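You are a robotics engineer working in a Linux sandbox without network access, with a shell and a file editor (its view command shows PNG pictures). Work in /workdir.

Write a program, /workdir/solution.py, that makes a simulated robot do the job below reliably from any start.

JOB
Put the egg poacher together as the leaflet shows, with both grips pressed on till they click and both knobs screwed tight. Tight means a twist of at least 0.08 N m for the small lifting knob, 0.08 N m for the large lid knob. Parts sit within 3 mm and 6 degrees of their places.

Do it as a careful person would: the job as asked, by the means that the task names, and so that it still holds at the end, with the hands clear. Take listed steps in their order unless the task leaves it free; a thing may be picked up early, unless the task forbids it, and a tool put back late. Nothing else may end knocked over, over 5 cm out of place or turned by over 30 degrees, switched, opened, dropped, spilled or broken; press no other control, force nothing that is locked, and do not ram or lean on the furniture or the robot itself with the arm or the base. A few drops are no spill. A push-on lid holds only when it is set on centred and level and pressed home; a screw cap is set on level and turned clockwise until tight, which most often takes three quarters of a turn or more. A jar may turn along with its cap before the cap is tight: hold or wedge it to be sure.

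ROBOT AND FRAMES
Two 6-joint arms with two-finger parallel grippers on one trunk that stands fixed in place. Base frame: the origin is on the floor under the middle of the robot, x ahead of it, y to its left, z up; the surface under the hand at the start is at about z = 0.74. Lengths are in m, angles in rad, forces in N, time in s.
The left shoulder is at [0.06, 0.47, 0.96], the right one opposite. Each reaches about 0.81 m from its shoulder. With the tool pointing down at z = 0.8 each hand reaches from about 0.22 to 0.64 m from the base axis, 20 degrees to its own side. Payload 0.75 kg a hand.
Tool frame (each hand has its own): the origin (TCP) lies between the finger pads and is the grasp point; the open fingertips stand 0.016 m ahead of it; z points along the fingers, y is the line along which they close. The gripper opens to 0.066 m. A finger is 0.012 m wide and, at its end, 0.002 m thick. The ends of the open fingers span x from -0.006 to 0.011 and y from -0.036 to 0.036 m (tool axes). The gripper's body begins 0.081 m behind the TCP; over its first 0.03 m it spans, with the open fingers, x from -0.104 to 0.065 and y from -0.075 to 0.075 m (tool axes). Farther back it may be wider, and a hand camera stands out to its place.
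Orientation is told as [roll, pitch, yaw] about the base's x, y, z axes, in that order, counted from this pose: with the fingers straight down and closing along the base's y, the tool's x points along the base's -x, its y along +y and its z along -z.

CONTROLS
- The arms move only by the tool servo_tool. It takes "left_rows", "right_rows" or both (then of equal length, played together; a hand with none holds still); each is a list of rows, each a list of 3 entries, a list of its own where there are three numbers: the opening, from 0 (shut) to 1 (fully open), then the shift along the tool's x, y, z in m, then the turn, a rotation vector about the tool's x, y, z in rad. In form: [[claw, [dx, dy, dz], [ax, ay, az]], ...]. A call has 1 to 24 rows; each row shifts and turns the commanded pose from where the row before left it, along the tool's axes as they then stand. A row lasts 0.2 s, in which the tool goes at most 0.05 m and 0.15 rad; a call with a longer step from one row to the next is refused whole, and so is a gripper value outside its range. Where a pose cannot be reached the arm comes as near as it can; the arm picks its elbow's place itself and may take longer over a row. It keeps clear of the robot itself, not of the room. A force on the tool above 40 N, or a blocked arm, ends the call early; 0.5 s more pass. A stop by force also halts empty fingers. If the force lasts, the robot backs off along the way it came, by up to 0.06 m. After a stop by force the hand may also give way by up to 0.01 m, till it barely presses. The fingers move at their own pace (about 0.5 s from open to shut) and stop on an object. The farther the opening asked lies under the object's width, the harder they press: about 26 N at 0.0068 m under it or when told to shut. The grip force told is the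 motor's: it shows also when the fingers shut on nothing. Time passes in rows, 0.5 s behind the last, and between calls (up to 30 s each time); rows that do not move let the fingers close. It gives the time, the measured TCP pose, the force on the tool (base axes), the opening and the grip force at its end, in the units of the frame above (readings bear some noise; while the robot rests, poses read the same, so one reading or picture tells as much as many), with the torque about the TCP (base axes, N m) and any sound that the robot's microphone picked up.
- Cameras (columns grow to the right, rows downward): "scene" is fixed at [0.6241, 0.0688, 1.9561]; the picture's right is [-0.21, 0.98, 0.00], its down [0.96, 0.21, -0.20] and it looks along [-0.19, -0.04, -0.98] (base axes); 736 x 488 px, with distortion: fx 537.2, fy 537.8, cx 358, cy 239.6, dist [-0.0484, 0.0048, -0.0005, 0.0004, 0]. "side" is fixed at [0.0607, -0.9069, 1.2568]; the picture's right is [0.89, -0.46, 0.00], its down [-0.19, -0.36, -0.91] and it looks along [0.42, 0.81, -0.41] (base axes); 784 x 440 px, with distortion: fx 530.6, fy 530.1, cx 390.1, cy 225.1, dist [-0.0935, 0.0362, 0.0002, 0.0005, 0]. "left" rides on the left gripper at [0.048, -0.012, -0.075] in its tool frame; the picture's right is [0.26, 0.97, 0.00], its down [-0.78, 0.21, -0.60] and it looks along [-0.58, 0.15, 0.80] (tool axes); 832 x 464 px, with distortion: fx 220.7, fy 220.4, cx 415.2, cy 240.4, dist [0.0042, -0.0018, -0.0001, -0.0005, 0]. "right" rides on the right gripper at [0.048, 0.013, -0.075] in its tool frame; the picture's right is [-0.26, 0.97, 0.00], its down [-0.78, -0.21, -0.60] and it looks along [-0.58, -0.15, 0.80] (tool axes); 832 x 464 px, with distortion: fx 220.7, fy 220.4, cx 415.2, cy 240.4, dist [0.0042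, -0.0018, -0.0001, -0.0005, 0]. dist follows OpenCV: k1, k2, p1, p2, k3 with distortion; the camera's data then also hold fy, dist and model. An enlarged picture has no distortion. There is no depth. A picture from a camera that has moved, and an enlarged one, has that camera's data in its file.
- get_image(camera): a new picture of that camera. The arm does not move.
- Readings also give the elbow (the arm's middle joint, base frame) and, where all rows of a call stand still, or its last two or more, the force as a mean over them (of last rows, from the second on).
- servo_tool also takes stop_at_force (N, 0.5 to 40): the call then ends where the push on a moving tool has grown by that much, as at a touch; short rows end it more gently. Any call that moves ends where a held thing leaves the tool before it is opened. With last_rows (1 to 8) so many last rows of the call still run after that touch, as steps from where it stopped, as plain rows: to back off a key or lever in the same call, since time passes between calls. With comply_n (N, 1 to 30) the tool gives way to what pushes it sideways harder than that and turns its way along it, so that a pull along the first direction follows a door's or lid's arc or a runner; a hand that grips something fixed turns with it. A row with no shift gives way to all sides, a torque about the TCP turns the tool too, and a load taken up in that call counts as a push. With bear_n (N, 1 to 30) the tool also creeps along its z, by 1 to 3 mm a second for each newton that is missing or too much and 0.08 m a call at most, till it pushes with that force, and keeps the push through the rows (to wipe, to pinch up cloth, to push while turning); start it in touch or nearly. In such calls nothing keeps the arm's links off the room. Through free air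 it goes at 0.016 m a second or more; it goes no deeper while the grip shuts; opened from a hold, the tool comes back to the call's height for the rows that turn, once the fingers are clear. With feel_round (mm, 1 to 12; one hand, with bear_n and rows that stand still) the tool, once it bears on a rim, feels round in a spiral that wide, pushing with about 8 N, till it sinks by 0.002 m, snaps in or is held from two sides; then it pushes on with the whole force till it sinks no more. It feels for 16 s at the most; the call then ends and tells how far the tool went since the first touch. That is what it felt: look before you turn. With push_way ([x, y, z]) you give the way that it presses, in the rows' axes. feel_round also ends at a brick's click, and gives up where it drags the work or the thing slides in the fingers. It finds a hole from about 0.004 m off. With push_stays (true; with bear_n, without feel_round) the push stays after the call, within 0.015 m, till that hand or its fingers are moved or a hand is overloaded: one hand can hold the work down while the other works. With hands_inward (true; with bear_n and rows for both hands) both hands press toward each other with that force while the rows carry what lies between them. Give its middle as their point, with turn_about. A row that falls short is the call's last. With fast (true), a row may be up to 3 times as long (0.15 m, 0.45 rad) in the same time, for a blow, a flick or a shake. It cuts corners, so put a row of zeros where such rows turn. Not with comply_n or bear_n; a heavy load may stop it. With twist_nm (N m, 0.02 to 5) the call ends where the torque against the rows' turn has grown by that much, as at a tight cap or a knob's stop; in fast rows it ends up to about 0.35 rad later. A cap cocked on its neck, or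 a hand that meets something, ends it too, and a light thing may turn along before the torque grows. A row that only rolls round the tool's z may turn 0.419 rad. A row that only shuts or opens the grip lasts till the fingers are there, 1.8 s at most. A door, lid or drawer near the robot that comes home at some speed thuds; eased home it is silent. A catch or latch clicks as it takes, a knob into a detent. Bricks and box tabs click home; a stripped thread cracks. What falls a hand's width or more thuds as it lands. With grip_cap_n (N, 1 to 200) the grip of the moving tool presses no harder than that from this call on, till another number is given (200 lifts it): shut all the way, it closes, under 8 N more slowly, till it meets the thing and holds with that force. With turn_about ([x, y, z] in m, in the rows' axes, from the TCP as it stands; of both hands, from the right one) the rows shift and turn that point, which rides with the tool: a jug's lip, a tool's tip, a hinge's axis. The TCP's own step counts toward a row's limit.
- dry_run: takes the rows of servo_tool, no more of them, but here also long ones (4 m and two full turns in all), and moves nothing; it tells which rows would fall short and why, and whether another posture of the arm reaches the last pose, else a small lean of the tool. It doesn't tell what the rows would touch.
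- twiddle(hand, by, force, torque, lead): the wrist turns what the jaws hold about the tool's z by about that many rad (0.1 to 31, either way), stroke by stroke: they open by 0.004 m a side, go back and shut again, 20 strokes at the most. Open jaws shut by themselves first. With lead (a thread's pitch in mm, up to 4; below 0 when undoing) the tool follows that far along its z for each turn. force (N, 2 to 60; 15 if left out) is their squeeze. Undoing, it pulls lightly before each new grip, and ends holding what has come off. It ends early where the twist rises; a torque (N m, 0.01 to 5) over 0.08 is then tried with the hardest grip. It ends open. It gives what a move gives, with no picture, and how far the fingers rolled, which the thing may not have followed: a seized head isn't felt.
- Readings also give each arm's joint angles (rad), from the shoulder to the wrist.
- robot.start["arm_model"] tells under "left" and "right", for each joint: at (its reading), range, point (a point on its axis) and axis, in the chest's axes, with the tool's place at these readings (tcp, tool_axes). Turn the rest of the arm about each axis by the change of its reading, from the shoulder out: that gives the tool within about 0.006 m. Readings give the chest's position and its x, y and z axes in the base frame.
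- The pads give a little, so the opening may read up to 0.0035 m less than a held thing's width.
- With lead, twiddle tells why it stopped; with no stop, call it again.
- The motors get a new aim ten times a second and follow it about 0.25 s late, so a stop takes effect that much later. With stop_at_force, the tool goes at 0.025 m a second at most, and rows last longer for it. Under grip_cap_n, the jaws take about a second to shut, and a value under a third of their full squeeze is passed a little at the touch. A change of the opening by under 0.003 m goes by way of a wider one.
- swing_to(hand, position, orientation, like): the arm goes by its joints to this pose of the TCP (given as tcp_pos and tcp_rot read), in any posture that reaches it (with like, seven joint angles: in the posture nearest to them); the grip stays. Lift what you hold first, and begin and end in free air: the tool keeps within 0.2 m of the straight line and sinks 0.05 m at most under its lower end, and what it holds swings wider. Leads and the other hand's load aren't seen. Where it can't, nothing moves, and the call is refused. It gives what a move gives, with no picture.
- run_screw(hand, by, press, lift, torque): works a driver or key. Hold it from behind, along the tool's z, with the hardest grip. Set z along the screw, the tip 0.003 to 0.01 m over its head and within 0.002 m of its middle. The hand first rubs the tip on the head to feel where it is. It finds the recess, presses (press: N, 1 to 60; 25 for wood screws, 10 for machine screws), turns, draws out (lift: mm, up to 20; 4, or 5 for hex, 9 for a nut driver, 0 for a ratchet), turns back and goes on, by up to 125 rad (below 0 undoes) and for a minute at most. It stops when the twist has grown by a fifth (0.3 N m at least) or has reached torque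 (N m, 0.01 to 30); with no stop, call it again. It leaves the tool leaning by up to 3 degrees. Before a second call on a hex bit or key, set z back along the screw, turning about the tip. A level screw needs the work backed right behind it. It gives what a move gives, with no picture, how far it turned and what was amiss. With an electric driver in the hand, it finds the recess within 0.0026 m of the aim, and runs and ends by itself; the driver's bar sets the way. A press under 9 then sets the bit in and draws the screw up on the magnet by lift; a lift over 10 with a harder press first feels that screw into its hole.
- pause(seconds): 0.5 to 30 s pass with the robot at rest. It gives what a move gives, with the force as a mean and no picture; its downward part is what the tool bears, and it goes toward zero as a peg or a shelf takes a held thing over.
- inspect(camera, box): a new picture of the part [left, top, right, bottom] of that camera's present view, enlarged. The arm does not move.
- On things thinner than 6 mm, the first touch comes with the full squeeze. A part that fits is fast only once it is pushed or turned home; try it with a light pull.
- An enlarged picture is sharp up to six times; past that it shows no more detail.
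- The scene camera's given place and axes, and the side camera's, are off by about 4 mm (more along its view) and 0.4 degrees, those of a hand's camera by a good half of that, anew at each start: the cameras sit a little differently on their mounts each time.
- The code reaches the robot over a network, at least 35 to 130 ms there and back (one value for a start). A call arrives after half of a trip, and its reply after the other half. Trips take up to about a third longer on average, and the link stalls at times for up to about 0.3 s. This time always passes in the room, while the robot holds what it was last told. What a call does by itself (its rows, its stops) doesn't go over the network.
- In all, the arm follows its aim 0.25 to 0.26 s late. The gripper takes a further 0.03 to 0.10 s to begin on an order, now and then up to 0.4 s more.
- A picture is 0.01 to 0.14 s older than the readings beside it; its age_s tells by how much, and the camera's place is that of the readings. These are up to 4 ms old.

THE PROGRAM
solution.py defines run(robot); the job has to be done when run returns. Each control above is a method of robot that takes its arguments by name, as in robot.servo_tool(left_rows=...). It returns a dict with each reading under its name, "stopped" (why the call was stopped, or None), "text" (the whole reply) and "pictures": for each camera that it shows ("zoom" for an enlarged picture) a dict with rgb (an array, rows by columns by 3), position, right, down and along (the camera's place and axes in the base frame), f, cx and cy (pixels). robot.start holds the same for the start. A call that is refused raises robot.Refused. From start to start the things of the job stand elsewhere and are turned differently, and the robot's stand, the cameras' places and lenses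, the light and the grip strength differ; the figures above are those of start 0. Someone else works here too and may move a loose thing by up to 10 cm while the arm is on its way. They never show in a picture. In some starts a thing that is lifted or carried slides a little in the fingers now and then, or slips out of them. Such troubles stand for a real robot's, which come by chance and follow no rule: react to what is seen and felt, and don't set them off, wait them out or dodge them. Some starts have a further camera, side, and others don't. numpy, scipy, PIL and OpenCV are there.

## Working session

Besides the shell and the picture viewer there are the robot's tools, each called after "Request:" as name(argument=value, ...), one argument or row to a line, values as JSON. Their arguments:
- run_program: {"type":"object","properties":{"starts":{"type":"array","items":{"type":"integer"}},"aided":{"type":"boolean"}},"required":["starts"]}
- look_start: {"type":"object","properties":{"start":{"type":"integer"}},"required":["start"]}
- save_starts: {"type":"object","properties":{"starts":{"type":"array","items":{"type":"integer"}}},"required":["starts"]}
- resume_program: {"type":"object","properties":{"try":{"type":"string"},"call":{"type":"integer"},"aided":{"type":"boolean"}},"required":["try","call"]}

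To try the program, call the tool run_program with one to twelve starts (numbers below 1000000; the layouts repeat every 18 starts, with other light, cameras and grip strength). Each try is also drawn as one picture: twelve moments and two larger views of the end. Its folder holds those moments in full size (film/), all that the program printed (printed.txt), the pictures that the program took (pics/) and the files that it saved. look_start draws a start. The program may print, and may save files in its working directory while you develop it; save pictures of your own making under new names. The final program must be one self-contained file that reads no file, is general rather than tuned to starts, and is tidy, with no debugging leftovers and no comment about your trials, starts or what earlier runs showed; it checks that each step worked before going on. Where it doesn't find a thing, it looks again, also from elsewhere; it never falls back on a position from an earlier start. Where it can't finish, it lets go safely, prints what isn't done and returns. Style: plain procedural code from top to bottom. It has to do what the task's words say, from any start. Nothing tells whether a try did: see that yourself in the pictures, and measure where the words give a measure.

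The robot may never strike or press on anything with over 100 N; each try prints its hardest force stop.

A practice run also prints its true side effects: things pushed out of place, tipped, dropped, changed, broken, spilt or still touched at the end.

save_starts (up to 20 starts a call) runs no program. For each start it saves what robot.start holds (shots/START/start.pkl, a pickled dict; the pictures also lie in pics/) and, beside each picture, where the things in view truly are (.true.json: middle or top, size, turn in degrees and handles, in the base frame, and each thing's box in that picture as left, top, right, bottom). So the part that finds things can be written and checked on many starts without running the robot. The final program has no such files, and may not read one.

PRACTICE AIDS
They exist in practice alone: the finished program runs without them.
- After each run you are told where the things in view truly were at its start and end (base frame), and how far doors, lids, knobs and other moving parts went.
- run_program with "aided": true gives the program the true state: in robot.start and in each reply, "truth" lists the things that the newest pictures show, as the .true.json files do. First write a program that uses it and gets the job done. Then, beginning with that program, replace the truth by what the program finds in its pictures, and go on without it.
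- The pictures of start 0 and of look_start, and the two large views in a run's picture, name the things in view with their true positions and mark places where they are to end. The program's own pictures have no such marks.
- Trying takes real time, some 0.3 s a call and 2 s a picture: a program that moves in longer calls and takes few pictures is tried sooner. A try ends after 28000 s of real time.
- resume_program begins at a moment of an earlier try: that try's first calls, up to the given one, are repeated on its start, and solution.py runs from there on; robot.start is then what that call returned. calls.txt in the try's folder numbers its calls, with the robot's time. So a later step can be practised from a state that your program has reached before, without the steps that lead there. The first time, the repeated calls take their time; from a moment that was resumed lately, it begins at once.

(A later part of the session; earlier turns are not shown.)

```bash
cd /workdir && cat src/e_vision.py src/f_motion.py
```

```text
# ---------------------------------------------------------------- fitting outlines to pictures

WAYS = 8
POOR_FIT = 0.5
NUDGED = np.array([4 * MM, 4 * MM, 2 * MM, 2 * DEG, 2 * DEG, 4 * DEG])
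RANDOM = np.random.default_rng(0)


def camera_pose(picture):
    axes = Rotation.from_matrix(np.c_[picture["right"], picture["down"], picture["along"]]).as_matrix()
    return frame(picture["position"], axes)


def make_shot(camera, picture):
    image = cv2.GaussianBlur(np.float32(picture["rgb"]), (0, 0), 0.8)
    red, green, blue = np.moveaxis(image + 4, 2, 0)
    tints = {"yellow": np.clip((np.log(green / blue) - 1.5 * np.abs(np.log(red / green)) - 0.14) / 0.2, 0, 1),
             "red": np.clip((0.66 - green / red) / 0.12, 0, 1) * np.clip((blue / green - 0.62) / 0.12, 0, 1),
             "grey": np.clip((blue / red - 0.62) / 0.24, 0, 0.5), "light": 3 * np.log(red)}
    return {"camera": camera if camera == "scene" else camera + " camera", "image": image, "tints": tints,
            "focal": np.array([picture["f"], picture.get("fy", picture["f"])]),
            "centre": np.array([picture["cx"], picture["cy"]]), "dist": np.array(picture.get("dist", np.zeros(5))),
            "size": np.array(image.shape[1::-1])}


def project(shot, points):
    """Pixels of points in the camera's frame."""
    x, y = np.clip(points[..., :2] / np.maximum(points[..., 2:], 1e-4), -2.5, 2.5).T
    k1, k2, p1, p2, k3 = shot["dist"]
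    r2 = np.minimum(x * x + y * y, 1.2 * np.sum((shot["size"] / 2 / shot["focal"]) ** 2))
    scale = 1 + r2 * (k1 + r2 * (k2 + r2 * k3))
    bent = [x * scale + 2 * p1 * x * y + p2 * (r2 + 2 * x * x), y * scale + 2 * p2 * x * y + p1 * (r2 + 2 * y * y)]
    return np.array(bent).T * shot["focal"] + shot["centre"]


def inside(shot, pixels, border=4):
    return np.all((pixels >= border) & (pixels < shot["size"] - border), -1)


def sample(image, pixels):
    pixels = np.float32(pixels)
    return cv2.remap(image, pixels[..., 0], pixels[..., 1], cv2.INTER_LINEAR, borderMode=cv2.BORDER_REPLICATE)


def scenery():
    """Pose, its slope and shape of all that can show in a picture."""
    forms = {name: SHAPES[KIND[name]] for name in known()}
    forms.update({hand: fingers(belief["reading"][hand + "_grip_width"]) for hand in HANDS})
    return {name: (*locate(name), form) for name, form in forms.items()}


def arm_balls(hand, joints, tool):
    """Middles and radii of balls that enclose an arm and its hand, all but the fingers."""
    points = arm_chain(hand, joints)[0]
    links = np.r_[np.linspace(points[1], points[2], 7), np.linspace(points[2], points[3], 7)]
    body = [(0, y, -0.075) for y in (-0.06, -0.03, 0, 0.03, 0.06)] + [(0.045, 0, -0.075)]
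    body += [(x, 0, -0.11) for x in (-0.085, -0.045, 0)] + [(0, 0, -0.15)]
    return np.r_[links, carry(tool, body)], np.repeat([0.055, 0.034, 0.045], [14, 9, 1])


def hidden_by_arms(shot, scene, eye, points):
    hidden = np.zeros(len(points), bool)
    rays = points - eye
    for hand in HANDS:
        middles, radii = arm_balls(hand, belief["joints"][hand], scene[hand][0])
        if shot["camera"] == hand + " camera":
            middles, radii = middles[:14], radii[:14]
        nearest = np.clip(rays @ (middles - eye).T / np.sum(rays ** 2, 1)[:, None], 0, 1)
        hidden |= np.any(length(eye + nearest[..., None] * rays[:, None] - middles) < radii, 1)
    return hidden


def visible_lines(shot, names):
    """For each name, the points of its lines that should show in the picture, in its own frame."""
    scene, camera = scenery(), pose_of(shot["camera"])
    eye, lines = camera[:3, 3], {}
    for name in names:
        pose, _, form = scene[name]
        own_eye = carry(inverse(pose), eye)
        middle = carry(inverse(camera) @ pose, form["middle"])
        spacing = 6 * max(middle[2], 0.07) / shot["focal"][0]
        points, ways, outs, outline = shape_lines(form, own_eye, spacing)
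        seen = carry(inverse(camera) @ pose, points)
        keep = np.flatnonzero((seen[:, 2] > 0.02) & inside(shot, project(shot, seen)))
        keep = keep[~shape_hides(form, own_eye, points[keep] + 0.4 * MM * outs[keep])]
        for other, (other_pose, _, other_form) in scene.items():
            if other not in (name, "board") and len(keep):
                spots = carry(inverse(other_pose) @ pose, points[keep] + 1.5 * MM * unit(own_eye - points[keep]))
                keep = keep[~shape_hides(other_form, carry(inverse(other_pose), eye), spots,
                                         1.2 * MM if other in HANDS else -1.5 * MM)]
        keep = keep[~hidden_by_arms(shot, scene, eye, carry(pose, points[keep]))]
        if len(keep) >= 6:
            lines[name] = {"points": points[keep], "ways": ways[keep], "outs": outs[keep], "outline": outline[keep],
                           "tint": form["tint"], "share": len(keep) / len(points)}
    return lines


def draw_lines(shot, lines):
    """Adds to the lines their pixels and normals as now believed, and how the pixels move with the thing."""
    camera, camera_slope = locate(shot["camera"])
    for name, line in lines.items():
        pose, slope = locate(name)
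        view = inverse(camera) @ pose
        seen = carry(view, line["points"])
        pixels = project(shot, seen)
        flow = np.stack([(project(shot, seen + 1e-5 * axis) - pixels) / 1e-5 for axis in camera[:3, :3]], 2)
        along, out = (np.einsum("nij,nj->ni", flow, line[key] @ pose[:3, :3].T) for key in ("ways", "outs"))
        normals = unit(along[:, ::-1] * [1, -1])
        normals *= np.where(np.sum(normals * out, 1) < 0, -1, 1)[:, None]
        arms = line["points"] @ pose[:3, :3].T
        flow = np.dstack([flow, np.cross(arms[:, None], flow)])
        line.update(pixels=pixels, normals=normals, flow=flow, across=np.einsum("ni,nij->nj", normals, flow),
                    slope=slope - lever(pose[:3, 3] - camera[:3, 3]) @ camera_slope,
                    noise=np.hypot(0.45, 0.15 * MM * shot["focal"][0] / np.maximum(seen[:, 2], 0.02)))


def edge_maps(shot):
    """For each of WAYS directions, how clearly each pixel lies on an edge that faces that way (0 to 255)."""
    if "edges" not in shot:
        image = shot["image"]
        soft = cv2.GaussianBlur(image, (0, 0), 2.5)
        light = soft.mean(2, keepdims=True) + 20
        dx, dy = (cv2.Sobel(image - 0.7 * soft, -1, *order, scale=1 / 8) / light for order in ((1, 0), (0, 1)))
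        xx, xy, yy = np.sum(dx * dx, 2), np.sum(dx * dy, 2), np.sum(dy * dy, 2)
        total = xx + yy + 1e-9
        strength = 255 * total / (total + 0.04 ** 2)
        shot["edges"] = [np.uint8(strength * np.clip((float(np.cos(a)) * (xx - yy) + float(np.sin(a)) * 2 * xy)
                                                     / total * 2.2 - 1.1, 0, 1))
                         for a in np.arange(WAYS) * 2 * np.pi / WAYS]
    return shot["edges"]


def near_edge_maps(shot, reach):
    size = 2 * int(reach) + 1
    return np.array([cv2.blur(cv2.dilate(edges, np.ones((size, size), np.uint8)), (size, size))
                     for edges in edge_maps(shot)])


def line_scores(shot, maps, pixels, normals, tint, outline, reach):
    """How well each point of each trial placing (trials by points by 2) lies on an edge of the right kind."""
    def index(spots):
        spots = np.clip(np.rint(spots), 0, shot["size"] - 1).astype(np.int32)
        return spots[..., 1], spots[..., 0]

    ways = np.rint(np.arctan2(normals[..., 1], normals[..., 0]) * WAYS / np.pi).astype(int) % WAYS
    scores = maps[(ways, *index(pixels))] / np.float32(255)
    if tint:
        step = (reach + 1) * normals
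        fall = shot["tints"][tint][index(pixels - step)] - shot["tints"][tint][index(pixels + step)]
        scores = scores + fall.clip(-1, 1) * outline
    return scores * inside(shot, pixels, 1)


def edge_profiles(shot, line, reach):
    """Looks across each point of a line, in half pixels; gives where the edges lie, how strong and how clear."""
    steps = np.arange(-reach - 1.5, reach + 1.6, 0.5)
    spots = line["pixels"][:, None] + steps[:, None] * line["normals"][:, None]
    along = line["normals"][:, None, ::-1] * [1.5, -1.5]
    before, middle, after = (sample(shot["image"], spots + k * along) for k in (-1, 0, 1))
    colours = (before + middle + after) / 3
    light = colours.mean((1, 2))[:, None] + 20
    change = length(colours[:, 2:] - colours[:, :-2]) / light
    sideways, trust = length(after - before)[:, 2:-2] / 3 / light, 1
    if line["tint"] == "red":
        # A red part ends where the red ends; an edge with bright red beyond it is only that of its shaded side.
        red = sample(shot["tints"]["red"], spots) * line["outline"][:, None]
        glow = np.pad(red * colours[..., 0], ((0, 0), (0, 3)), "edge")[:, 7:] / (np.percentile(red * colours[..., 0], 95) + 1)
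        trust = 1 - 0.85 * np.clip((glow - 0.3) / 0.15, 0, 1)
        change = np.hypot(change, 0.08 * (red[:, 2:] - red[:, :-2]))
    low, peak, high = change[:, :-2], change[:, 1:-1], change[:, 2:]
    clear = trust * peak ** 2 / (peak ** 2 + 0.04 ** 2) * (peak >= low) * (peak > high) * (sideways < 0.6 * peak)
    return steps[2:-2] + 0.25 * np.clip((high - low) / np.maximum(2 * peak - low - high, 1e-9), -1, 1), peak, clear


def doubtful_modes(lines):
    """The changes of the belief, each of one standard deviation, that move the lines most, and by how many pixels."""
    values, vectors = eigh(belief["cov"], driver="ev")
    root = vectors * np.sqrt(values.clip(0))
    moves = np.concatenate([line["across"] @ (line["slope"] @ root) for line in lines.values()])
    modes = eigh(moves.T @ moves, driver="ev")[1]
    sizes = np.percentile(np.abs(moves @ modes), 97, axis=0) + 1e-9
    chosen = np.argsort(-sizes)[:np.clip(np.sum(sizes > 0.7), 1, 14)]
    return root @ modes[:, chosen], sizes[chosen]


def search_widely(shot, lines, modes, sizes):
    """Tries many mixtures of the modes, from coarse to fine, and returns the one that fits the picture best."""
    picks = {name: RANDOM.permutation(len(line["pixels"]))[:max(360 // len(lines), 40)] for name, line in lines.items()}
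    flows = {name: np.float32(line["flow"][picks[name]] @ (line["slope"] @ modes)) for name, line in lines.items()}
    trials = np.r_[np.zeros((1, len(sizes))), 1.2 * RANDOM.standard_normal((1500, len(sizes)))]
    reach = np.clip(sizes.max() / 2, 2, 16)
    for _ in range(int(np.log(reach) / np.log(1.6)) + 2):
        maps = near_edge_maps(shot, reach)
        scores = np.hstack([line_scores(shot, maps, np.float32(line["pixels"][picks[name]])
                                        + np.moveaxis(flows[name] @ np.float32(trials.T), 2, 0),
                                        np.float32(line["normals"][picks[name]]), line["tint"],
                                        line["outline"][picks[name]], reach) for name, line in lines.items()])
        best = trials[np.argsort(0.004 * np.sum(trials ** 2, 1) - scores.mean(1))[:40]]
        steps = np.minimum(reach / sizes / np.sqrt(len(sizes)) * 1.5, 0.6)
        trials = np.r_[best, np.repeat(best, 14, 0) + steps * RANDOM.standard_normal((560, len(sizes)))]
        reach = max(reach / 1.6, 1)
    return best[0]


def search_nearby(shot, lines, modes, sizes, mixture):
    """Lets many mixtures near the one that is drawn slide onto their nearest edges, and returns the best."""
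    across = np.concatenate([line["across"] @ line["slope"] @ modes for line in lines.values()])
    noise = np.concatenate([line["noise"] for line in lines.values()])
    places, _, clear = (np.concatenate(part) for part in zip(*(edge_profiles(shot, line, 18) for line in lines.values())))
    below = np.maximum.accumulate(np.where(clear > 0.3, places, -99), 1)
    above = np.minimum.accumulate(np.where(clear > 0.3, places, 99)[:, ::-1], 1)[:, ::-1]
    nearest, clear = np.where(places - below < above - places, below, above), cv2.dilate(clear, np.ones((1, 7)))
    trials = mixture + RANDOM.standard_normal((120, len(sizes))) * np.minimum(6 / sizes, 1.2) * RANDOM.random((120, 1))
    trials[0] = mixture
    for reach in (5, 4, 3, 2, 1.5, 1):
        moved = trials @ across.T - across @ mixture
        index = np.arange(len(across)), np.clip(np.rint(2 * moved).astype(int) + places.shape[1] // 2, 0,
                                                places.shape[1] - 1)
        misses = nearest[index] - moved
        weights = 1 / (1 + (misses / np.maximum(reach, 2 * noise)) ** 2) ** 2
        normal = (weights[:, None] * across.T) @ across + 4 * np.eye(len(sizes))
        trials = trials + np.linalg.solve(normal, ((weights * misses) @ across - 4 * trials)[..., None])[..., 0]
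    return trials[np.argmax(np.sum(weights * clear[index], 1) - 0.5 * np.sum(trials ** 2, 1))]


def line_equations(shot, line, reach):
    """The normal equations for a small change of the thing's pose that lays its lines on the picture's edges."""
    places, peak, clear = edge_profiles(shot, line, reach)
    pick = np.arange(len(places)), np.argmax(clear * peak ** 0.3 * np.exp(-0.7 * (places / reach) ** 2), 1)
    misses, clear, noise = places[pick], clear[pick], line["noise"]
    weights = clear * inside(shot, line["pixels"]) / (1 + (misses / np.maximum(2 * noise, reach / 2.5)) ** 2) ** 2
    line["on edge"] = (clear > 0.3) & (np.abs(misses) < 2.5 * noise)
    weights = weights / noise ** 2 / (2 + weights.sum() / 40)
    return line["across"].T @ (weights[:, None] * line["across"]), line["across"].T @ (weights * misses)


def fit_lines(shot, names):
    """Fits the named things to a picture, updates the belief with those that fit, and returns their lines."""
    prior = belief["value"]
    lines = visible_lines(shot, names)
    if not lines:
        return lines
    draw_lines(shot, lines)
    modes, sizes = doubtful_modes(lines)
    mixture = search_widely(shot, lines, modes, sizes) if sizes.max() > 3 else 0 * sizes
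    belief["value"] = changed(prior, modes @ mixture)
    draw_lines(shot, lines)
    change = modes @ search_nearby(shot, lines, modes, sizes, mixture)
    belief["value"] = changed(prior, change)
    lines = visible_lines(shot, names)
    for count, reach in enumerate((3, 2.5, 2.5, 2.5)):
        draw_lines(shot, lines)
        equations = {name: line_equations(shot, line, reach) for name, line in lines.items()}
        used = [name for name in lines if count == 0 or lines[name]["on edge"].mean() >= POOR_FIT]
        if not used:
            belief["value"] = prior
            return lines
        slope = np.concatenate([lines[name]["slope"] for name in used])
        weight = block_diag(*[equations[name][0] for name in used])
        gain = filter_gain(slope, weight)
        change = gain @ (np.concatenate([equations[name][1] for name in used]) + weight @ slope @ change)
        belief["value"] = changed(prior, change)
    filter_narrow(gain, slope, weight)
    return lines


def fit_of(name, *views, unseen=0.0):
    """The share of the lines of a part, and of what it carries, that lie on edges."""
    found = [view[part]["on edge"] for view in views for part in (name, *riders(name))
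             if part in view and view[part]["share"] > 0.15]
    return np.concatenate(found).mean() if sum(map(len, found)) > 12 else unseen


def try_fit(shot, name, measure=fit_of):
    """How well and where a part fits the picture; the belief stays as it is."""
    before = snapshot()
    fit, value = measure(name, fit_lines(shot, [name, *riders(name)])), belief["value"][name]
    recall(before)
    return fit, value


def observe(shot, names):
    """Like fit_lines, but a part that fits clearly better a little way off is taken to have shifted."""
    before = snapshot()
    lines = fit_lines(shot, names)
    after, shifts = snapshot(), {}
    for name in [name for name in THINGS if name in lines and fit_of(name, lines, unseen=1) < 0.75]:
        holder = belief["holder"][name]
        if holder in THINGS and name in FASTENED or any(name in riders(base) for base in shifts):
            continue
        stray = NUDGED if holder != "pan" and (holder or name in LARGE[1:]) else 2 * LOOSE
        doubt(name, 2 * SLIDING if holder in HANDS else stray)
        fit, value = try_fit(shot, name)
        likely = holder != "plate" or length(value[:2, 3] - belief["value"][name][:2, 3]) < 5 * MM
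        if likely and fit > max(fit_of(name, lines) + 0.12, 0.65):
            shifts[name] = value, stray
        recall(after)
    if not shifts:
        return lines
    recall(before)
    for name, (value, stray) in shifts.items():
        belief["value"][name] = value
        doubt(name, stray / 2)
    return fit_lines(shot, names)


# ---------------------------------------------------------------- moving

STIFFNESS = np.array([43.0, 265.0, 227.0, 40.0, 37.0, 10.4])
FOLDED_REACH, FULL_REACH = 0.22, 0.59
LEAST_BEND = 0.25
ROW_SHIFT, ROW_TURN, ROW_JOINT = 0.049, 0.148, 0.3
TRAVEL_Z = 0.925
CAMERA_MOUNT = np.array([47.7, -12.6, -75]) * MM
ROOM_WIDTH = 0.6
STAND_FRONT, STAND_Z = 0.183, 0.835
LEAFLET_FOOT, LEAFLET_WIDTH = 0.19, 0.6

drive = {}


def start_drive(robot):
    """Keeps for each hand its aim and opening, which way its joints last turned and how they hang off their aim."""
    drive.update(robot=robot, heard="", lenses={camera: make_shot(camera, robot.start["pictures"][camera])
                                                for camera in ("scene", *HANDS)})
    for hand in HANDS:
        tool, camera = read_pose(robot.start, hand), camera_pose(robot.start["pictures"][hand])
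        mount = frame(CAMERA_MOUNT * [1, SIDE[hand], 1], tool[:3, :3].T @ camera[:3, :3])
        drive[hand] = {"aim": tool, "opening": FULL_OPENING, "way": np.zeros(6), "hang": np.zeros(6),
                       "touching": False, "mount": mount, "bias": gap(tool @ mount, camera)[:3]}


def tool_pose(place, yaw=0.0, lean=(0.0, 0.0)):
    return frame(place, turn([*lean, 0]) @ turn_z(yaw) @ TOOL_DOWN)


def tool_numbers(hand, pose):
    """Place, yaw and lean of a tool pose; the yaw is counted so that the wrist never passes its stop."""
    axis = np.cross(UP, -pose[:3, 2])
    lean = unit(axis) * np.arctan2(length(axis), -pose[2, 2])
    joints = solve_arm(hand, pose)
    near = joints[0] - joints[5] - joints[3] * np.cos(joints[4])
    return np.r_[pose[:3, 3], near + wrapped(heading(turn(-lean) @ pose[:3, :3] @ TOOL_DOWN) - near), lean[:2]]


def straight_path(hand, start, end, step):
    a, b = tool_numbers(hand, start), tool_numbers(hand, end)
    count = int(max(length((b - a)[:3]) / step, length((b - a)[3:]) / 0.13)) + 1
    return [tool_pose(c[:3], c[3], c[4:]) for c in np.linspace(a, b, count + 1)[1:]]


def within_reach(hand, pose):
    wrist = wrist_offset(hand, pose)
    excess = length(wrist[:2]) - np.sqrt(FULL_REACH ** 2 - wrist[2] ** 2)
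    return shifted(pose, -max(excess, 0) * unit(wrist * [1, 1, 0]))


def play(hand, aims, opening=None, **options):
    """Sets the opening, if one is given, and then sends the hand's aim through these poses."""
    state, still = drive[hand], [[0.0] * 3, [0.0] * 3]
    rows = [] if opening is None else [still]
    state["opening"] = state["opening"] if opening is None else min(opening, FULL_OPENING)
    for aim in aims:
        change = gap(state["aim"], aim)
        count = int(max(length(change[:3]) / ROW_SHIFT, length(change[3:]) / ROW_TURN)) + 1
        for _ in range(count):
            rows.append((change.reshape(2, 3) / count @ state["aim"][:3, :3]).tolist())
            state["aim"] = nudged(state["aim"], change / count)
    rows = [[float(state["opening"] / FULL_OPENING), *row] for row in rows + [still]]
    for first in range(0, len(rows), 24):
        reply = drive["robot"].servo_tool(**options, **{hand + "_rows": rows[first:first + 24]})
        take_reading(reply)
        drive["heard"] += "".join(line for line in reply["text"].splitlines() if "heard" in line)
        if reply["stopped"] or "out of reach" in reply["text"]:
            state.update(aim=read_pose(reply, hand), way=np.zeros(6), touching=True)
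            if "torque grew" not in (reply["stopped"] or ""):
                raise Mishap(reply["stopped"] or f"the {hand} hand fell short of its aim")
            break
    return reply


def joint_lags(hand, joints):
    """How far each joint trails its aim under the arm's weight, and how much farther by friction while it turns."""
    load = abs(joint_loads(hand, joints)[1])
    return np.array([0, -1.7, 0.9, 0, -0.5, 0]) * load * DEG, np.array([0.2, 0.1 + 0.72 * load, 0.28, 0.06, 0.04, 0.1]) * DEG


def follow(hand, track, push=None, **options):
    """Leads the joints along a track, aiming past it by what weight, friction and a downward push (N) take up."""
    state, joints, aims = drive[hand], belief["joints"][hand], []
    if not state["touching"]:
        sag, friction = joint_lags(hand, joints)
        state["hang"] = wrapped(solve_arm(hand, state["aim"]) - joints) - sag - friction * state["way"]
    track = [step for a, b in zip([joints] + track, track)
             for step in np.linspace(a, b, int(np.abs(b - a).max() / ROW_JOINT) + 2)[1:]]
    for before, after in zip([joints] + track, track):
        state["way"] = np.clip(state["way"] + (after - before) / (0.04 * DEG), -1, 1)
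        sag, friction = joint_lags(hand, after)
        give = arm_jacobian(hand, after)[2] * (push or 0) / STIFFNESS
        aims.append(arm_chain(hand, after + state["hang"] + sag + friction * state["way"] - give)[2])
    state["touching"] = push is not None
    return play(hand, aims, **options)


def joint_change(hand, goal, point):
    """How to turn the joints to reach the goal, best at this point of the world.

    The three big joints stick, so the wrist does the work wherever they would have to turn back only a little.
    """
    joints = belief["joints"][hand]
    change = joints_for(hand, goal) - joints
    stuck = (change * drive[hand]["way"] <= 0) & (np.abs(change) < [0.2 * DEG, 0.12 * DEG, 0.8 * DEG, 0, 0, 0])
    slope = np.diag([1, 1, 0.7, 0.04, 0.04, 0.04]) @ lever(point - goal[:3, 3]) @ arm_jacobian(hand, joints + change)
    change[~stuck] += np.linalg.lstsq(np.r_[slope[:, ~stuck], 0.02 * np.eye(6)[:, ~stuck]],
                                      np.r_[slope[:, stuck] @ change[stuck], np.zeros(6)], rcond=None)[0]
    return change * ~stuck


def go(hand, goal, step=0.03, point=None, **options):
    joints = belief["joints"][hand]
    end = joints + joint_change(hand, goal, goal[:3, 3] if point is None else point)
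    path = straight_path(hand, arm_chain(hand, joints)[2], arm_chain(hand, end)[2], step)
    return follow(hand, [solve_arm(hand, pose) for pose in path], **options)


def settle(hand, goal, tolerance, point=None):
    """Goes to the goal and corrects until the point, which rides with the hand, is within the tolerance."""
    point = goal[:3, 3] if point is None else point
    for _ in range(6):
        miss, change = carry(pose_of(hand) @ inverse(goal), point) - point, gap(pose_of(hand), goal)
        if length(miss * [1, 1, 0.7]) < tolerance and length(change[3:]) < 1.5 * DEG or push_felt(hand) > 12:
            break
        go(hand, goal if length(miss) > 4 * MM else nudged(pose_of(hand), 0.7 * change), 0.012, point)


def eased(hand, pose):
    """A pose on the way, changed so that the wrist is never straight and neither hand nor elbow meets a wall."""
    wrist = wrist_offset(hand, pose) * [1, 1, 0]
    pose = shifted(pose, max(FOLDED_REACH - length(wrist), 0) * unit(wrist))
    waist, _, _, roll, bend, _ = solve_arm(hand, pose)
    lack = max(LEAST_BEND - bend * (np.cos(roll) + 0.6 * abs(np.sin(roll))), 0)
    pose = nudged(pose, np.r_[0, 0, 0, 0.8 * lack * turn_z(waist)[:, 1]])
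    if "board" not in known():
        return pose
    sides = carry(pose, hand_solids(FULL_OPENING)["corners"])[..., 1] - place_of("board")[1]
    return shifted(pose, [0, min(ROOM_WIDTH - sides.max(), 0) + max(-ROOM_WIDTH - sides.min(), 0), 0])


def travel(hand, goal, height=TRAVEL_Z, **options):
    """Rises till the tool is at this height, crosses over and comes down to the goal."""
    start, goal = pose_of(hand), within_reach(hand, goal)
    first, second = (within_reach(hand, shifted(pose, max(height - pose[2, 3], 0) * UP)) for pose in (start, goal))
    rise, cross, sink = (straight_path(hand, a, b, 0.035) if length(gap(a, b)) > 0.1 * MM else []
                         for a, b in ((start, first), (first, second), (second, goal)))
    path = rise + [eased(hand, pose) for pose in cross] + sink
    return follow(hand, [joints_for(hand, pose) for pose in path], **options)


def park(hand, place=(0.2, 0.26, 1.0)):
    place = np.array(place) * [1, SIDE[hand], 1]
    x, y, _ = place - SHOULDER[hand]
    if length(place_of(hand) - place) > 0.03:
        travel(hand, tool_pose(place, np.arctan2(y, x)), 0.96)


def grip_width(hand):
    return belief["reading"][hand + "_grip_width"]


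def push_felt(hand):
    return belief["reading"][hand + "_force"][2]


def take_shot(camera, picture):
    """An arm may creep on after its last reading; the place of its camera then tells where its joints stand."""
    if camera in HANDS:
        tool = shifted(camera_pose(picture), -drive[camera]["bias"]) @ inverse(drive[camera]["mount"])
        if length(gap(tool, read_pose(belief["reading"], camera))[:3]) > 1.1 * MM:
            belief["joints"][camera] = solve_arm(camera, tool)
    return make_shot(camera, picture)


def look(camera):
    return take_shot(camera, drive["robot"].get_image(camera=camera)["pictures"][camera])


def look_closely(camera, point, radius):
    """An enlarged picture of what is within the radius around a point."""
    lens = drive["lenses"][camera]
    middle = carry(inverse(pose_of(lens["camera"])), point)
    size = np.clip(2 * radius * lens["focal"][1] / max(middle[2], MM) / lens["size"][1], 1 / 6, 0.9) * lens["size"]
    corner = np.clip(project(lens, middle) - size / 2, 0, lens["size"] - size)
    reply = drive["robot"].inspect(camera=camera, box=[int(edge) for edge in (*corner, *(corner + size))])
    return take_shot(camera, reply["pictures"]["zoom"])


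def close_up(camera, name, pose):
    form = SHAPES[KIND[name]]
    return look_closely(camera, carry(pose, form["middle"]), form["radius"] + 0.015)
```

```bash
cd /workdir && cat src/g_plan.py
```

```text
# ---------------------------------------------------------------- choosing a hand and a hold

FINGERTIP = np.array([3.4, 0, 15.5]) * MM
EASY, USABLE = 4, 40
PAN_REACH = 0.72
LID_DOME = lathe([(115, 21), (90, 33), (60, 42), (30, 47), (10, 48)])

# How each kind of part is held when it stands upright, lies on its side (its x up) or is upside down:
# the x and z of the fingers' ends in its frame and its width there (mm), and the yaws that the hand may have.
ROUND, ACROSS, ALONG = range(0, 360, 15), (-90, 90), (0, 180)
HOLDS = {"pan": [(120.5, 53, 7, ACROSS)],
         "plate": [(0, 3.9, 19.6, ROUND)],
         "lid": [(0, 49.3, 21.6, ROUND)],
         "grip": [(0, 6, 26, ACROSS), (-3, 11, 22, ACROSS), (0, 16, 26, ACROSS)],
         "cup": [(31, 34, 3.7, ACROSS), (31, 34, 3.7, ACROSS), (0, 25, 57.5, ALONG)],
         "small knob": [(0, 12, 26, ROUND), (-6, 16, 26, ALONG), (0, 21, 26, ALONG)],
         "large knob": [(0, 12.5, 40, ROUND), (-6, 17, 40, ALONG), (0, 23, 40, ALONG)]}

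# The tilts (degrees) from which a part that is let go comes to rest in each of these three ways.
RESTS = {"plate": [(0,)], "lid": [(0,)], "grip": [(0, 40), (90, 122), (180,)], "cup": [(0, 45, -45), (), (164,)],
         "small knob": [(0, 15), (90, -90), (180,)], "large knob": [(0, 15), (90, -90), (180,)]}

CELL = 3 * MM
MAP_CORNER, MAP_SIZE = np.array([0.0, -0.75]), np.array([330, 500])


def surface_points(lathes, blocks, spacing=5 * MM):
    points = []
    for part in lathes:
        for radius, height in part["points"]:
            angles = np.linspace(0, 2 * np.pi, int(2 * np.pi * radius / spacing) + 2)
            points.append(part["at"] + np.c_[radius * np.cos(angles), radius * np.sin(angles), height + 0 * angles])
    for part in blocks:
        corners = part["corners"] + 0.8 * part["rounding"] * BLOCK_SIGNS
        points += [np.linspace(corners[a], corners[b], int(length(corners[a] - corners[b]) / spacing) + 2)
                   for a, b, _, _ in BLOCK_EDGES]
    return np.concatenate(points)


SURFACES = {kind: surface_points([*form["lathes"]] + [LID_DOME] * (kind == "lid"), form["blocks"])
            for kind, form in SHAPES.items()}


def sheet_points(corners, spacing):
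    """Points all over a face with four corners, given row by row."""
    a, b, c, d = np.asarray(corners, float)
    across, down = (int(max(length(q - p), length(s - r)) / spacing) + 2 for p, q, r, s in ((a, b, c, d), (a, c, b, d)))
    return np.linspace(np.linspace(a, b, across), np.linspace(c, d, across), down).reshape(-1, 3)


@functools.lru_cache
def skin(kind):
    """Points all over a part, dense enough to fill the cells of the relief."""
    form, spacing, points = SHAPES[kind], 0.7 * CELL, []
    for part in [*form["lathes"]] + [LID_DOME] * (kind == "lid"):
        profile = [point for a, b in zip(part["points"], part["points"][1:])
                   for point in np.linspace(a, b, int(length(b - a) / spacing) + 2)]
        points.append(surface_points([dict(part, points=profile)], [], spacing))
        for hole in part["holes"]:
            points[-1] = points[-1][length(points[-1][:, :2] - np.array(hole) * MM) > HOLE_RADIUS * MM]
    for part in form["blocks"]:
        points += [sheet_points((part["corners"] + part["rounding"] * BLOCK_SIGNS)[face], spacing) for face in BLOCK_FACES]
    return np.concatenate(points)


def standing(*skipped):
    """The known things that no hand holds, but for the skipped ones and what they carry."""
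    apart = [*skipped] + [rider for name in (*HANDS, *skipped) for rider in riders(name)]
    return [name for name in known() if name not in apart]


def cells(points):
    index = np.clip(np.rint((points[..., :2] - MAP_CORNER) / CELL), 0, MAP_SIZE - 1).astype(int)
    return index[..., 0], index[..., 1]


def relief(names, widening):
    """A map of the height of the table with these things on it, their edges moved out (or in) by so many cells."""
    heights = np.full(MAP_SIZE, TABLE_Z)
    for name in names:
        points = carry(pose_of(name), skin(KIND[name]))
        np.maximum.at(heights, cells(points), BOARD_Z if name == "board" else points[:, 2])
    brush = cv2.getStructuringElement(cv2.MORPH_ELLIPSE, 2 * (2 * abs(widening) + 1,))
    return (cv2.dilate if widening > 0 else cv2.erode)(heights, brush)


def obstacles(*skipped):
    """Points on the parts, the robot's stand, the leaflet and what may stand beside the table; and the relief."""
    x, y, _ = place_of("board")
    sides, walls = y + np.array([-0.5, 0.5]) * LEAFLET_WIDTH, (y - ROOM_WIDTH, y + ROOM_WIDTH)
    room = [grid((STAND_FRONT - 0.1, STAND_FRONT), walls, STAND_Z),
            np.r_[grid([STAND_FRONT], walls, TABLE_Z), grid([STAND_FRONT], walls, STAND_Z)],
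            np.r_[grid([x + LEAFLET_FOOT], sides, TABLE_Z), grid([x + LEAFLET_FOOT + 0.1], sides, 0.99)]]
    room += [np.r_[grid((0.1, 0.75), [wall], TABLE_Z), grid((0.1, 0.75), [wall], 1.04)] for wall in walls]
    points = [sheet_points(corners, 0.018) for corners in room]
    points += [carry(pose_of(name), SURFACES[KIND[name]]) for name in standing(*skipped)]
    return np.concatenate(points), relief(standing(*skipped), -2)


def clearance(pose, width, around):
    """How far the fingers, and how far the rest of a hand at this pose, stay from the obstacles around."""
    points, solids = carry(inverse(pose), around[0]), hand_solids(width)
    points = points[np.abs(points + 0.1 * UP).max(1) < 0.13]
    corners = carry(pose, solids["corners"])
    room = np.minimum((solids["normals"] @ points.T - solids["offsets"][..., None]).max(1).min(1, initial=1),
                      np.min(corners[..., 2] - around[1][cells(corners)], 1))
    return room[solids["tracked"]].min(), room[~solids["tracked"]].min()


def strain(hand, pose):
    """How awkward a pose is for the arm: 0 is easy, and 1 is as far as it should go."""
    joints, wrist = solve_arm(hand, pose) - belief["value"][hand][:6], wrist_offset(hand, pose)
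    stop = np.minimum(joints - JOINT_LOW, JOINT_HIGH - joints).min()
    return max(0, (length(wrist) - 0.53) / 0.055, 1.3 - stop / (30 * DEG), 1.6 - joints[4] / (20 * DEG),
               (0.22 - length(wrist[:2])) / 0.1, abs(joints[3]) / (40 * DEG) - 1.5)


def backed(pose, distance):
    """The tool's pose drawn back as nearly straight up as its fingers allow."""
    return shifted(pose, distance * unit(UP - pose[2, 1] * pose[:3, 1]))


def pose_cost(hand, pose, width, around, hover):
    """How bad it is to come down to this pose from the hover height; below 1 is good."""
    if pose[2, 2] > -0.3 or length(wrist_offset(hand, pose)) > FULL_REACH:
        return np.inf
    worst = max(strain(hand, pose), strain(hand, backed(pose, hover)) - 0.15)
    if worst > 1.15:
        return np.inf
    tips, body = clearance(pose, width, around)
    tight = max(0, 1.3 - tips / (3 * MM), 1.3 - body / (14 * MM))
    return worst ** 2 + tight ** 2 + 60 * max(worst - 1, tight - 1, 0)


def posture(name):
    """0 if the part stands upright, 1 if it lies on its side, 2 if it is upside down."""
    quarters = tilt(pose_of(name)) / (np.pi / 2)
    return 0 if name in LARGE else 2 * round(quarters / 2) if name in CUPS else round(quarters)


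def width_of(name):
    holder = belief["holder"][name]
    return drive[holder]["load width"] if holder in HANDS else HOLDS[KIND[name]][posture(name)][2] * MM


def hold_pose(kind, yaw, pitch, quarters=0):
    """The tool's pose in the frame of a part that it holds; with a positive pitch it leans to its camera's side."""
    (x, z, _, _), upright = HOLDS[kind][quarters], turn([0, quarters * np.pi / 2, 0])
    axes = upright @ turn_z(yaw) @ TOOL_DOWN @ turn([0, -pitch, 0])
    return frame(([x, 0, z] + 5 * abs(np.sin(pitch)) * upright[:, 2]) * MM - axes @ FINGERTIP, axes)


def hold_choices(name):
    """Each hand and hold in which the part can be moved now, with what that hold costs by itself."""
    if belief["holder"][name] in HANDS:
        return [(belief["holder"][name], inverse(belief["value"][name]), 0)]
    kind, quarters = KIND[name], posture(name)
    return [(hand, hold_pose(kind, yaw * DEG, pitch * DEG, quarters), (pitch / 60) ** 2)
            for hand in HANDS for yaw in HOLDS[kind][quarters][3] for pitch in range(-30, 60, 5)]


def hold_costs(name, holds, poses, spare):
    """The cost of each hold (columns) with the part at each pose (rows) and the fingers opened by spare."""
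    around, width, costs = obstacles(name), width_of(name) + spare, {}

    def cost(hand, pose):
        key = (hand, *np.round(pose[:3].ravel(), 3))
        if key not in costs:
            costs[key] = pose_cost(hand, pose, width, around, 0.04)
        return costs[key]

    return np.array([[cost(hand, pose @ hold) + own for hand, hold, own in holds] for pose in poses])


def usable_holds(name):
    """The holds in which the part can be taken from where it is, with what that costs."""
    holds = hold_choices(name)
    if belief["holder"][name] in HANDS:
        return holds
    costs = hold_costs(name, holds, [pose_of(name)], 2 * MM if belief["holder"][name] else 8 * MM)[0]
    return [(hand, hold, cost) for (hand, hold, _), cost in zip(holds, costs) if cost < USABLE]


def plan_move(name, goals, biases=0):
    """The best way to bring a part to one of several poses: its cost, the hand, the hold and that pose's index."""
    holds = usable_holds(name)
    if not holds:
        return np.inf, None, None, None
    costs = hold_costs(name, holds, goals, 4 * MM)
    index, choice = np.unravel_index(np.argmin(costs + np.reshape(biases, (-1, 1))), costs.shape)
    return costs[index, choice], *holds[choice][:2], index


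def free_spots(name):
    """Places on the board with room for the part, the roomiest first."""
    free = np.uint8(relief(standing(name), 1) < BOARD_Z + MM)
    spots, chosen = carry(pose_of("board"), grid(np.linspace(-0.11, 0.07, 7), np.linspace(-0.38, 0.38, 27))), []
    rooms = cv2.distanceTransform(free, cv2.DIST_L2, 5)[cells(spots)] * CELL - SHAPES[KIND[name]]["radius"]
    for index in np.argsort(-rooms):
        if not chosen or rooms[index] > 5 * MM and length(spots[index] - spots[chosen]).min() > 0.07:
            chosen.append(index)
    return [(*spots[index, :2], BOARD_Z) for index in chosen[:8]]


def rest_poses(name, tilts):
    """Poses with these tilts in which the part can be let go just over the board."""
    rests = [frame(axes=turn([0, -tip * DEG, 0])) for tip in tilts]
    for rest in rests:
        rest[2, 3] = 2 * MM * (tilt(rest) > 0) - carry(rest, SURFACES[KIND[name]])[:, 2].min()
        if belief["holder"][name] in HANDS:
            ends = FINGERTIP + grid((-5 * MM, 5 * MM), np.array([-0.5, 0.5]) * (width_of(name) + 8 * MM))
            rest[2, 3] += np.clip(2.5 * MM - carry(rest @ inverse(belief["value"][name]), ends)[:, 2].min(), 0, 0.01)
    return [frame(spot, turn_z(yaw * DEG)) @ rest for spot in free_spots(name) for yaw in range(0, 360, 30)
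            for rest in rests]


def plan_rest(name, seats=()):
    """The best way to put a part on the board: more upright than now, or else where it can be taken on to a seat.

    Returns its cost, the hand, the hold and the pose in which to let go.
    """
    rests, onward = RESTS[KIND[name]], 0
    if posture(name):
        seats = rest_poses(name, sum(rests[:posture(name)], ()))
        cost, hand, hold, index = plan_move(name, seats, [2 * tilt(seat) for seat in seats])
        if cost < 3 * EASY:
            return cost, hand, hold, seats[index]
    held = belief["holder"][name] in HANDS
    goals = rest_poses(name, sum(rests, ()) if held else rests[posture(name)][:1])
    if seats and not held:
        holds = hold_choices(name)
        costs = hold_costs(name, holds, seats, 4 * MM).min(0)
        holds = [(*holds[index][:2], costs[index]) for index in np.argsort(costs)[:12]]
        onward = hold_costs(name, holds, goals, 8 * MM).min(1).clip(max=USABLE)
    cost, hand, hold, index = plan_move(name, goals, onward + np.array([4 * tilt(goal) for goal in goals]))
    return cost, hand, hold, goals[index or 0]


def crowding(name, shifts, skipped=("board",)):
    """For each shift of a part, how many of its points would then lie under, over or close beside other parts."""
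    heights, points = relief(standing(name, *skipped), 2), carry(pose_of(name), SURFACES[KIND[name]])
    floor = max(points[:, 2].min(), TABLE_Z) + 1.5 * MM
    return np.array([np.sum(heights[cells(points + shift)] > floor) for shift in shifts])


def in_pan(name):
    """Whether a part lies in the pan, or a large one on it."""
    return length((place_of(name) - place_of("pan"))[:2]) < (0.21 if name in LARGE else 0.11)


def way_out(name):
    """The shifts that lift a part, first drawing it away from what it could catch on."""
    shifts = grid(*2 * [5 * MM * np.arange(-15, 16)])
    slide = shifts[np.argmin(crowding(name, shifts) + length(shifts) / (3 * MM))]
    return [slide + 5 * MM * UP, 0.02 * UP] if slide.any() and not in_pan(name) else [0.02 * UP]


def plan_slide():
    """How to slide the pan to where both arms reach it well: the cost, the hand, its hold on the rim and the shift."""
    def distance(shift):
        return np.max([length((place_of("pan") + shift - SHOULDER[hand])[..., :2]) for hand in HANDS], 0)

    shifts, plans = grid(*2 * [0.01 * np.arange(-10, 11)]), [(np.inf, None, None, None)]
    if distance(0) > PAN_REACH:
        blocked = np.maximum(crowding("pan", shifts), crowding("pan", shifts / 2)) > crowding("pan", [0])
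        shift = shifts[np.argmin(distance(shifts).clip(min=PAN_REACH - 0.03) + 0.1 * length(shifts) + blocked)]
        around, spins = obstacles(), np.outer([-DEG, DEG], [45, 70, 90, 110, 135]).ravel()
        for (hand, hold, own), spin in itertools.product(hold_choices("pan"), spins):
            if distance(shift) < distance(0) - 0.01 and not riders(hand):
                hold = frame(axes=turn_z(spin)) @ hold
                pose = pose_of("pan") @ hold
                cost = sum(pose_cost(hand, shifted(pose, way), 0.025, around, 0.04) for way in (0, shift))
                plans.append((cost + own + length(np.cross(pose[:3, 1], unit(shift))), hand, hold, shift))
    return min(plans, key=lambda plan: plan[0])


def plan_push(name):
    """How shut fingers best push a part toward free room: the cost, the hand, its first pose and its shift."""
    points, around, plans = carry(pose_of(name), SURFACES[KIND[name]]), obstacles(name), []
    foot = np.r_[carry(pose_of(name), SHAPES[KIND[name]]["middle"])[:2], points[:, 2].min() + 8 * MM]
    for angle in np.radians(range(0, 360, 20)):
        way, hollow = turn_z(angle)[:, 0], name in CUPS and not posture(name)
        start = foot + 4 * MM * UP if hollow else foot + way * (np.min((points - foot) @ way) - 9 * MM)
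        blocked = crowding(name, np.outer([0.02, 0.04], way), ()).sum() / len(points)
        outward = np.abs((foot + 0.04 * way - place_of("board"))[:2] / [0.15, 0.42]).max()
        for hand, yaw, pitch in itertools.product(HANDS, range(0, 360, 45), (0, 20, 40)):
            axes = turn_z(angle + yaw * DEG) @ TOOL_DOWN @ turn([0, -pitch * DEG, 0])
            pose, shift = frame(start - axes @ FINGERTIP, axes), (0.058 if hollow else 0.046) * way
            cost = sum(pose_cost(hand, shifted(pose, step), 0, around, 0.04) for step in (0, shift))
            plans.append((cost + 30 * blocked + 3 * outward ** 2 + (pitch / 60) ** 2, hand, pose, shift))
    return min(plans, key=lambda plan: plan[0])


def plan_view(name, way):
    """The best hand and tool pose for a look at a part from this direction, and the cost."""
    around, marks, plans = obstacles(), carry(pose_of(name), SURFACES[KIND[name]][::7]), []
    for hand, yaw, lean in itertools.product(HANDS, np.radians(range(0, 360, 20)), (0, 0.5)):
        mount = belief["value"][hand + " camera"]
        axes = turn_z(yaw) @ TOOL_DOWN @ turn([0, -lean, 0])
        pose = frame(marks.mean(0) + 0.19 * unit(way) - axes @ mount[:3, 3], axes)
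        seen = carry(inverse(pose @ mount), marks)
        unseen = np.any(np.abs(seen[:, :2]) > seen[:, 2:] * [1.3, 0.85], 1) | shape_hides(
            fingers(FULL_OPENING), mount[:3, 3], carry(inverse(pose), marks), 3 * MM)
        plans.append((pose_cost(hand, pose, FULL_OPENING, around, 0) + 8 * unseen.mean()
                      + 0.1 * length(solve_arm(hand, pose) - belief["joints"][hand]), hand, pose))
    return min(plans, key=lambda plan: plan[0])


def plan_strokes(name):
    """The longest stroke that turns a mounted knob: the hand, its pitch, and its yaw at the start and at the end."""
    around, width, centre, plans = obstacles(name), width_of(name) + 14 * MM, frame(place_of(name)), []
    for hand, pitch in itertools.product(HANDS, np.radians(range(15, 60, 5))):
        toward = place_of(name) - SHOULDER[hand]
        yaws = np.arctan2(toward[1], toward[0]) + np.radians(range(75, -76, -5))
        free = [pose_cost(hand, centre @ hold_pose(name, yaw, pitch), width, around, 0) < 1.1 for yaw in yaws]
        for good, group in itertools.groupby(zip(free, yaws), lambda pair: pair[0]):
            span = [yaw for _, yaw in group]
            plans += [(span[0] - span[-1] - 0.9 * pitch, hand, pitch, span[0], span[-1])] * int(good and len(span) > 6)
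    if not plans:
        raise Mishap(f"no hand can turn the {name}")
    return max(plans)[1:]
```

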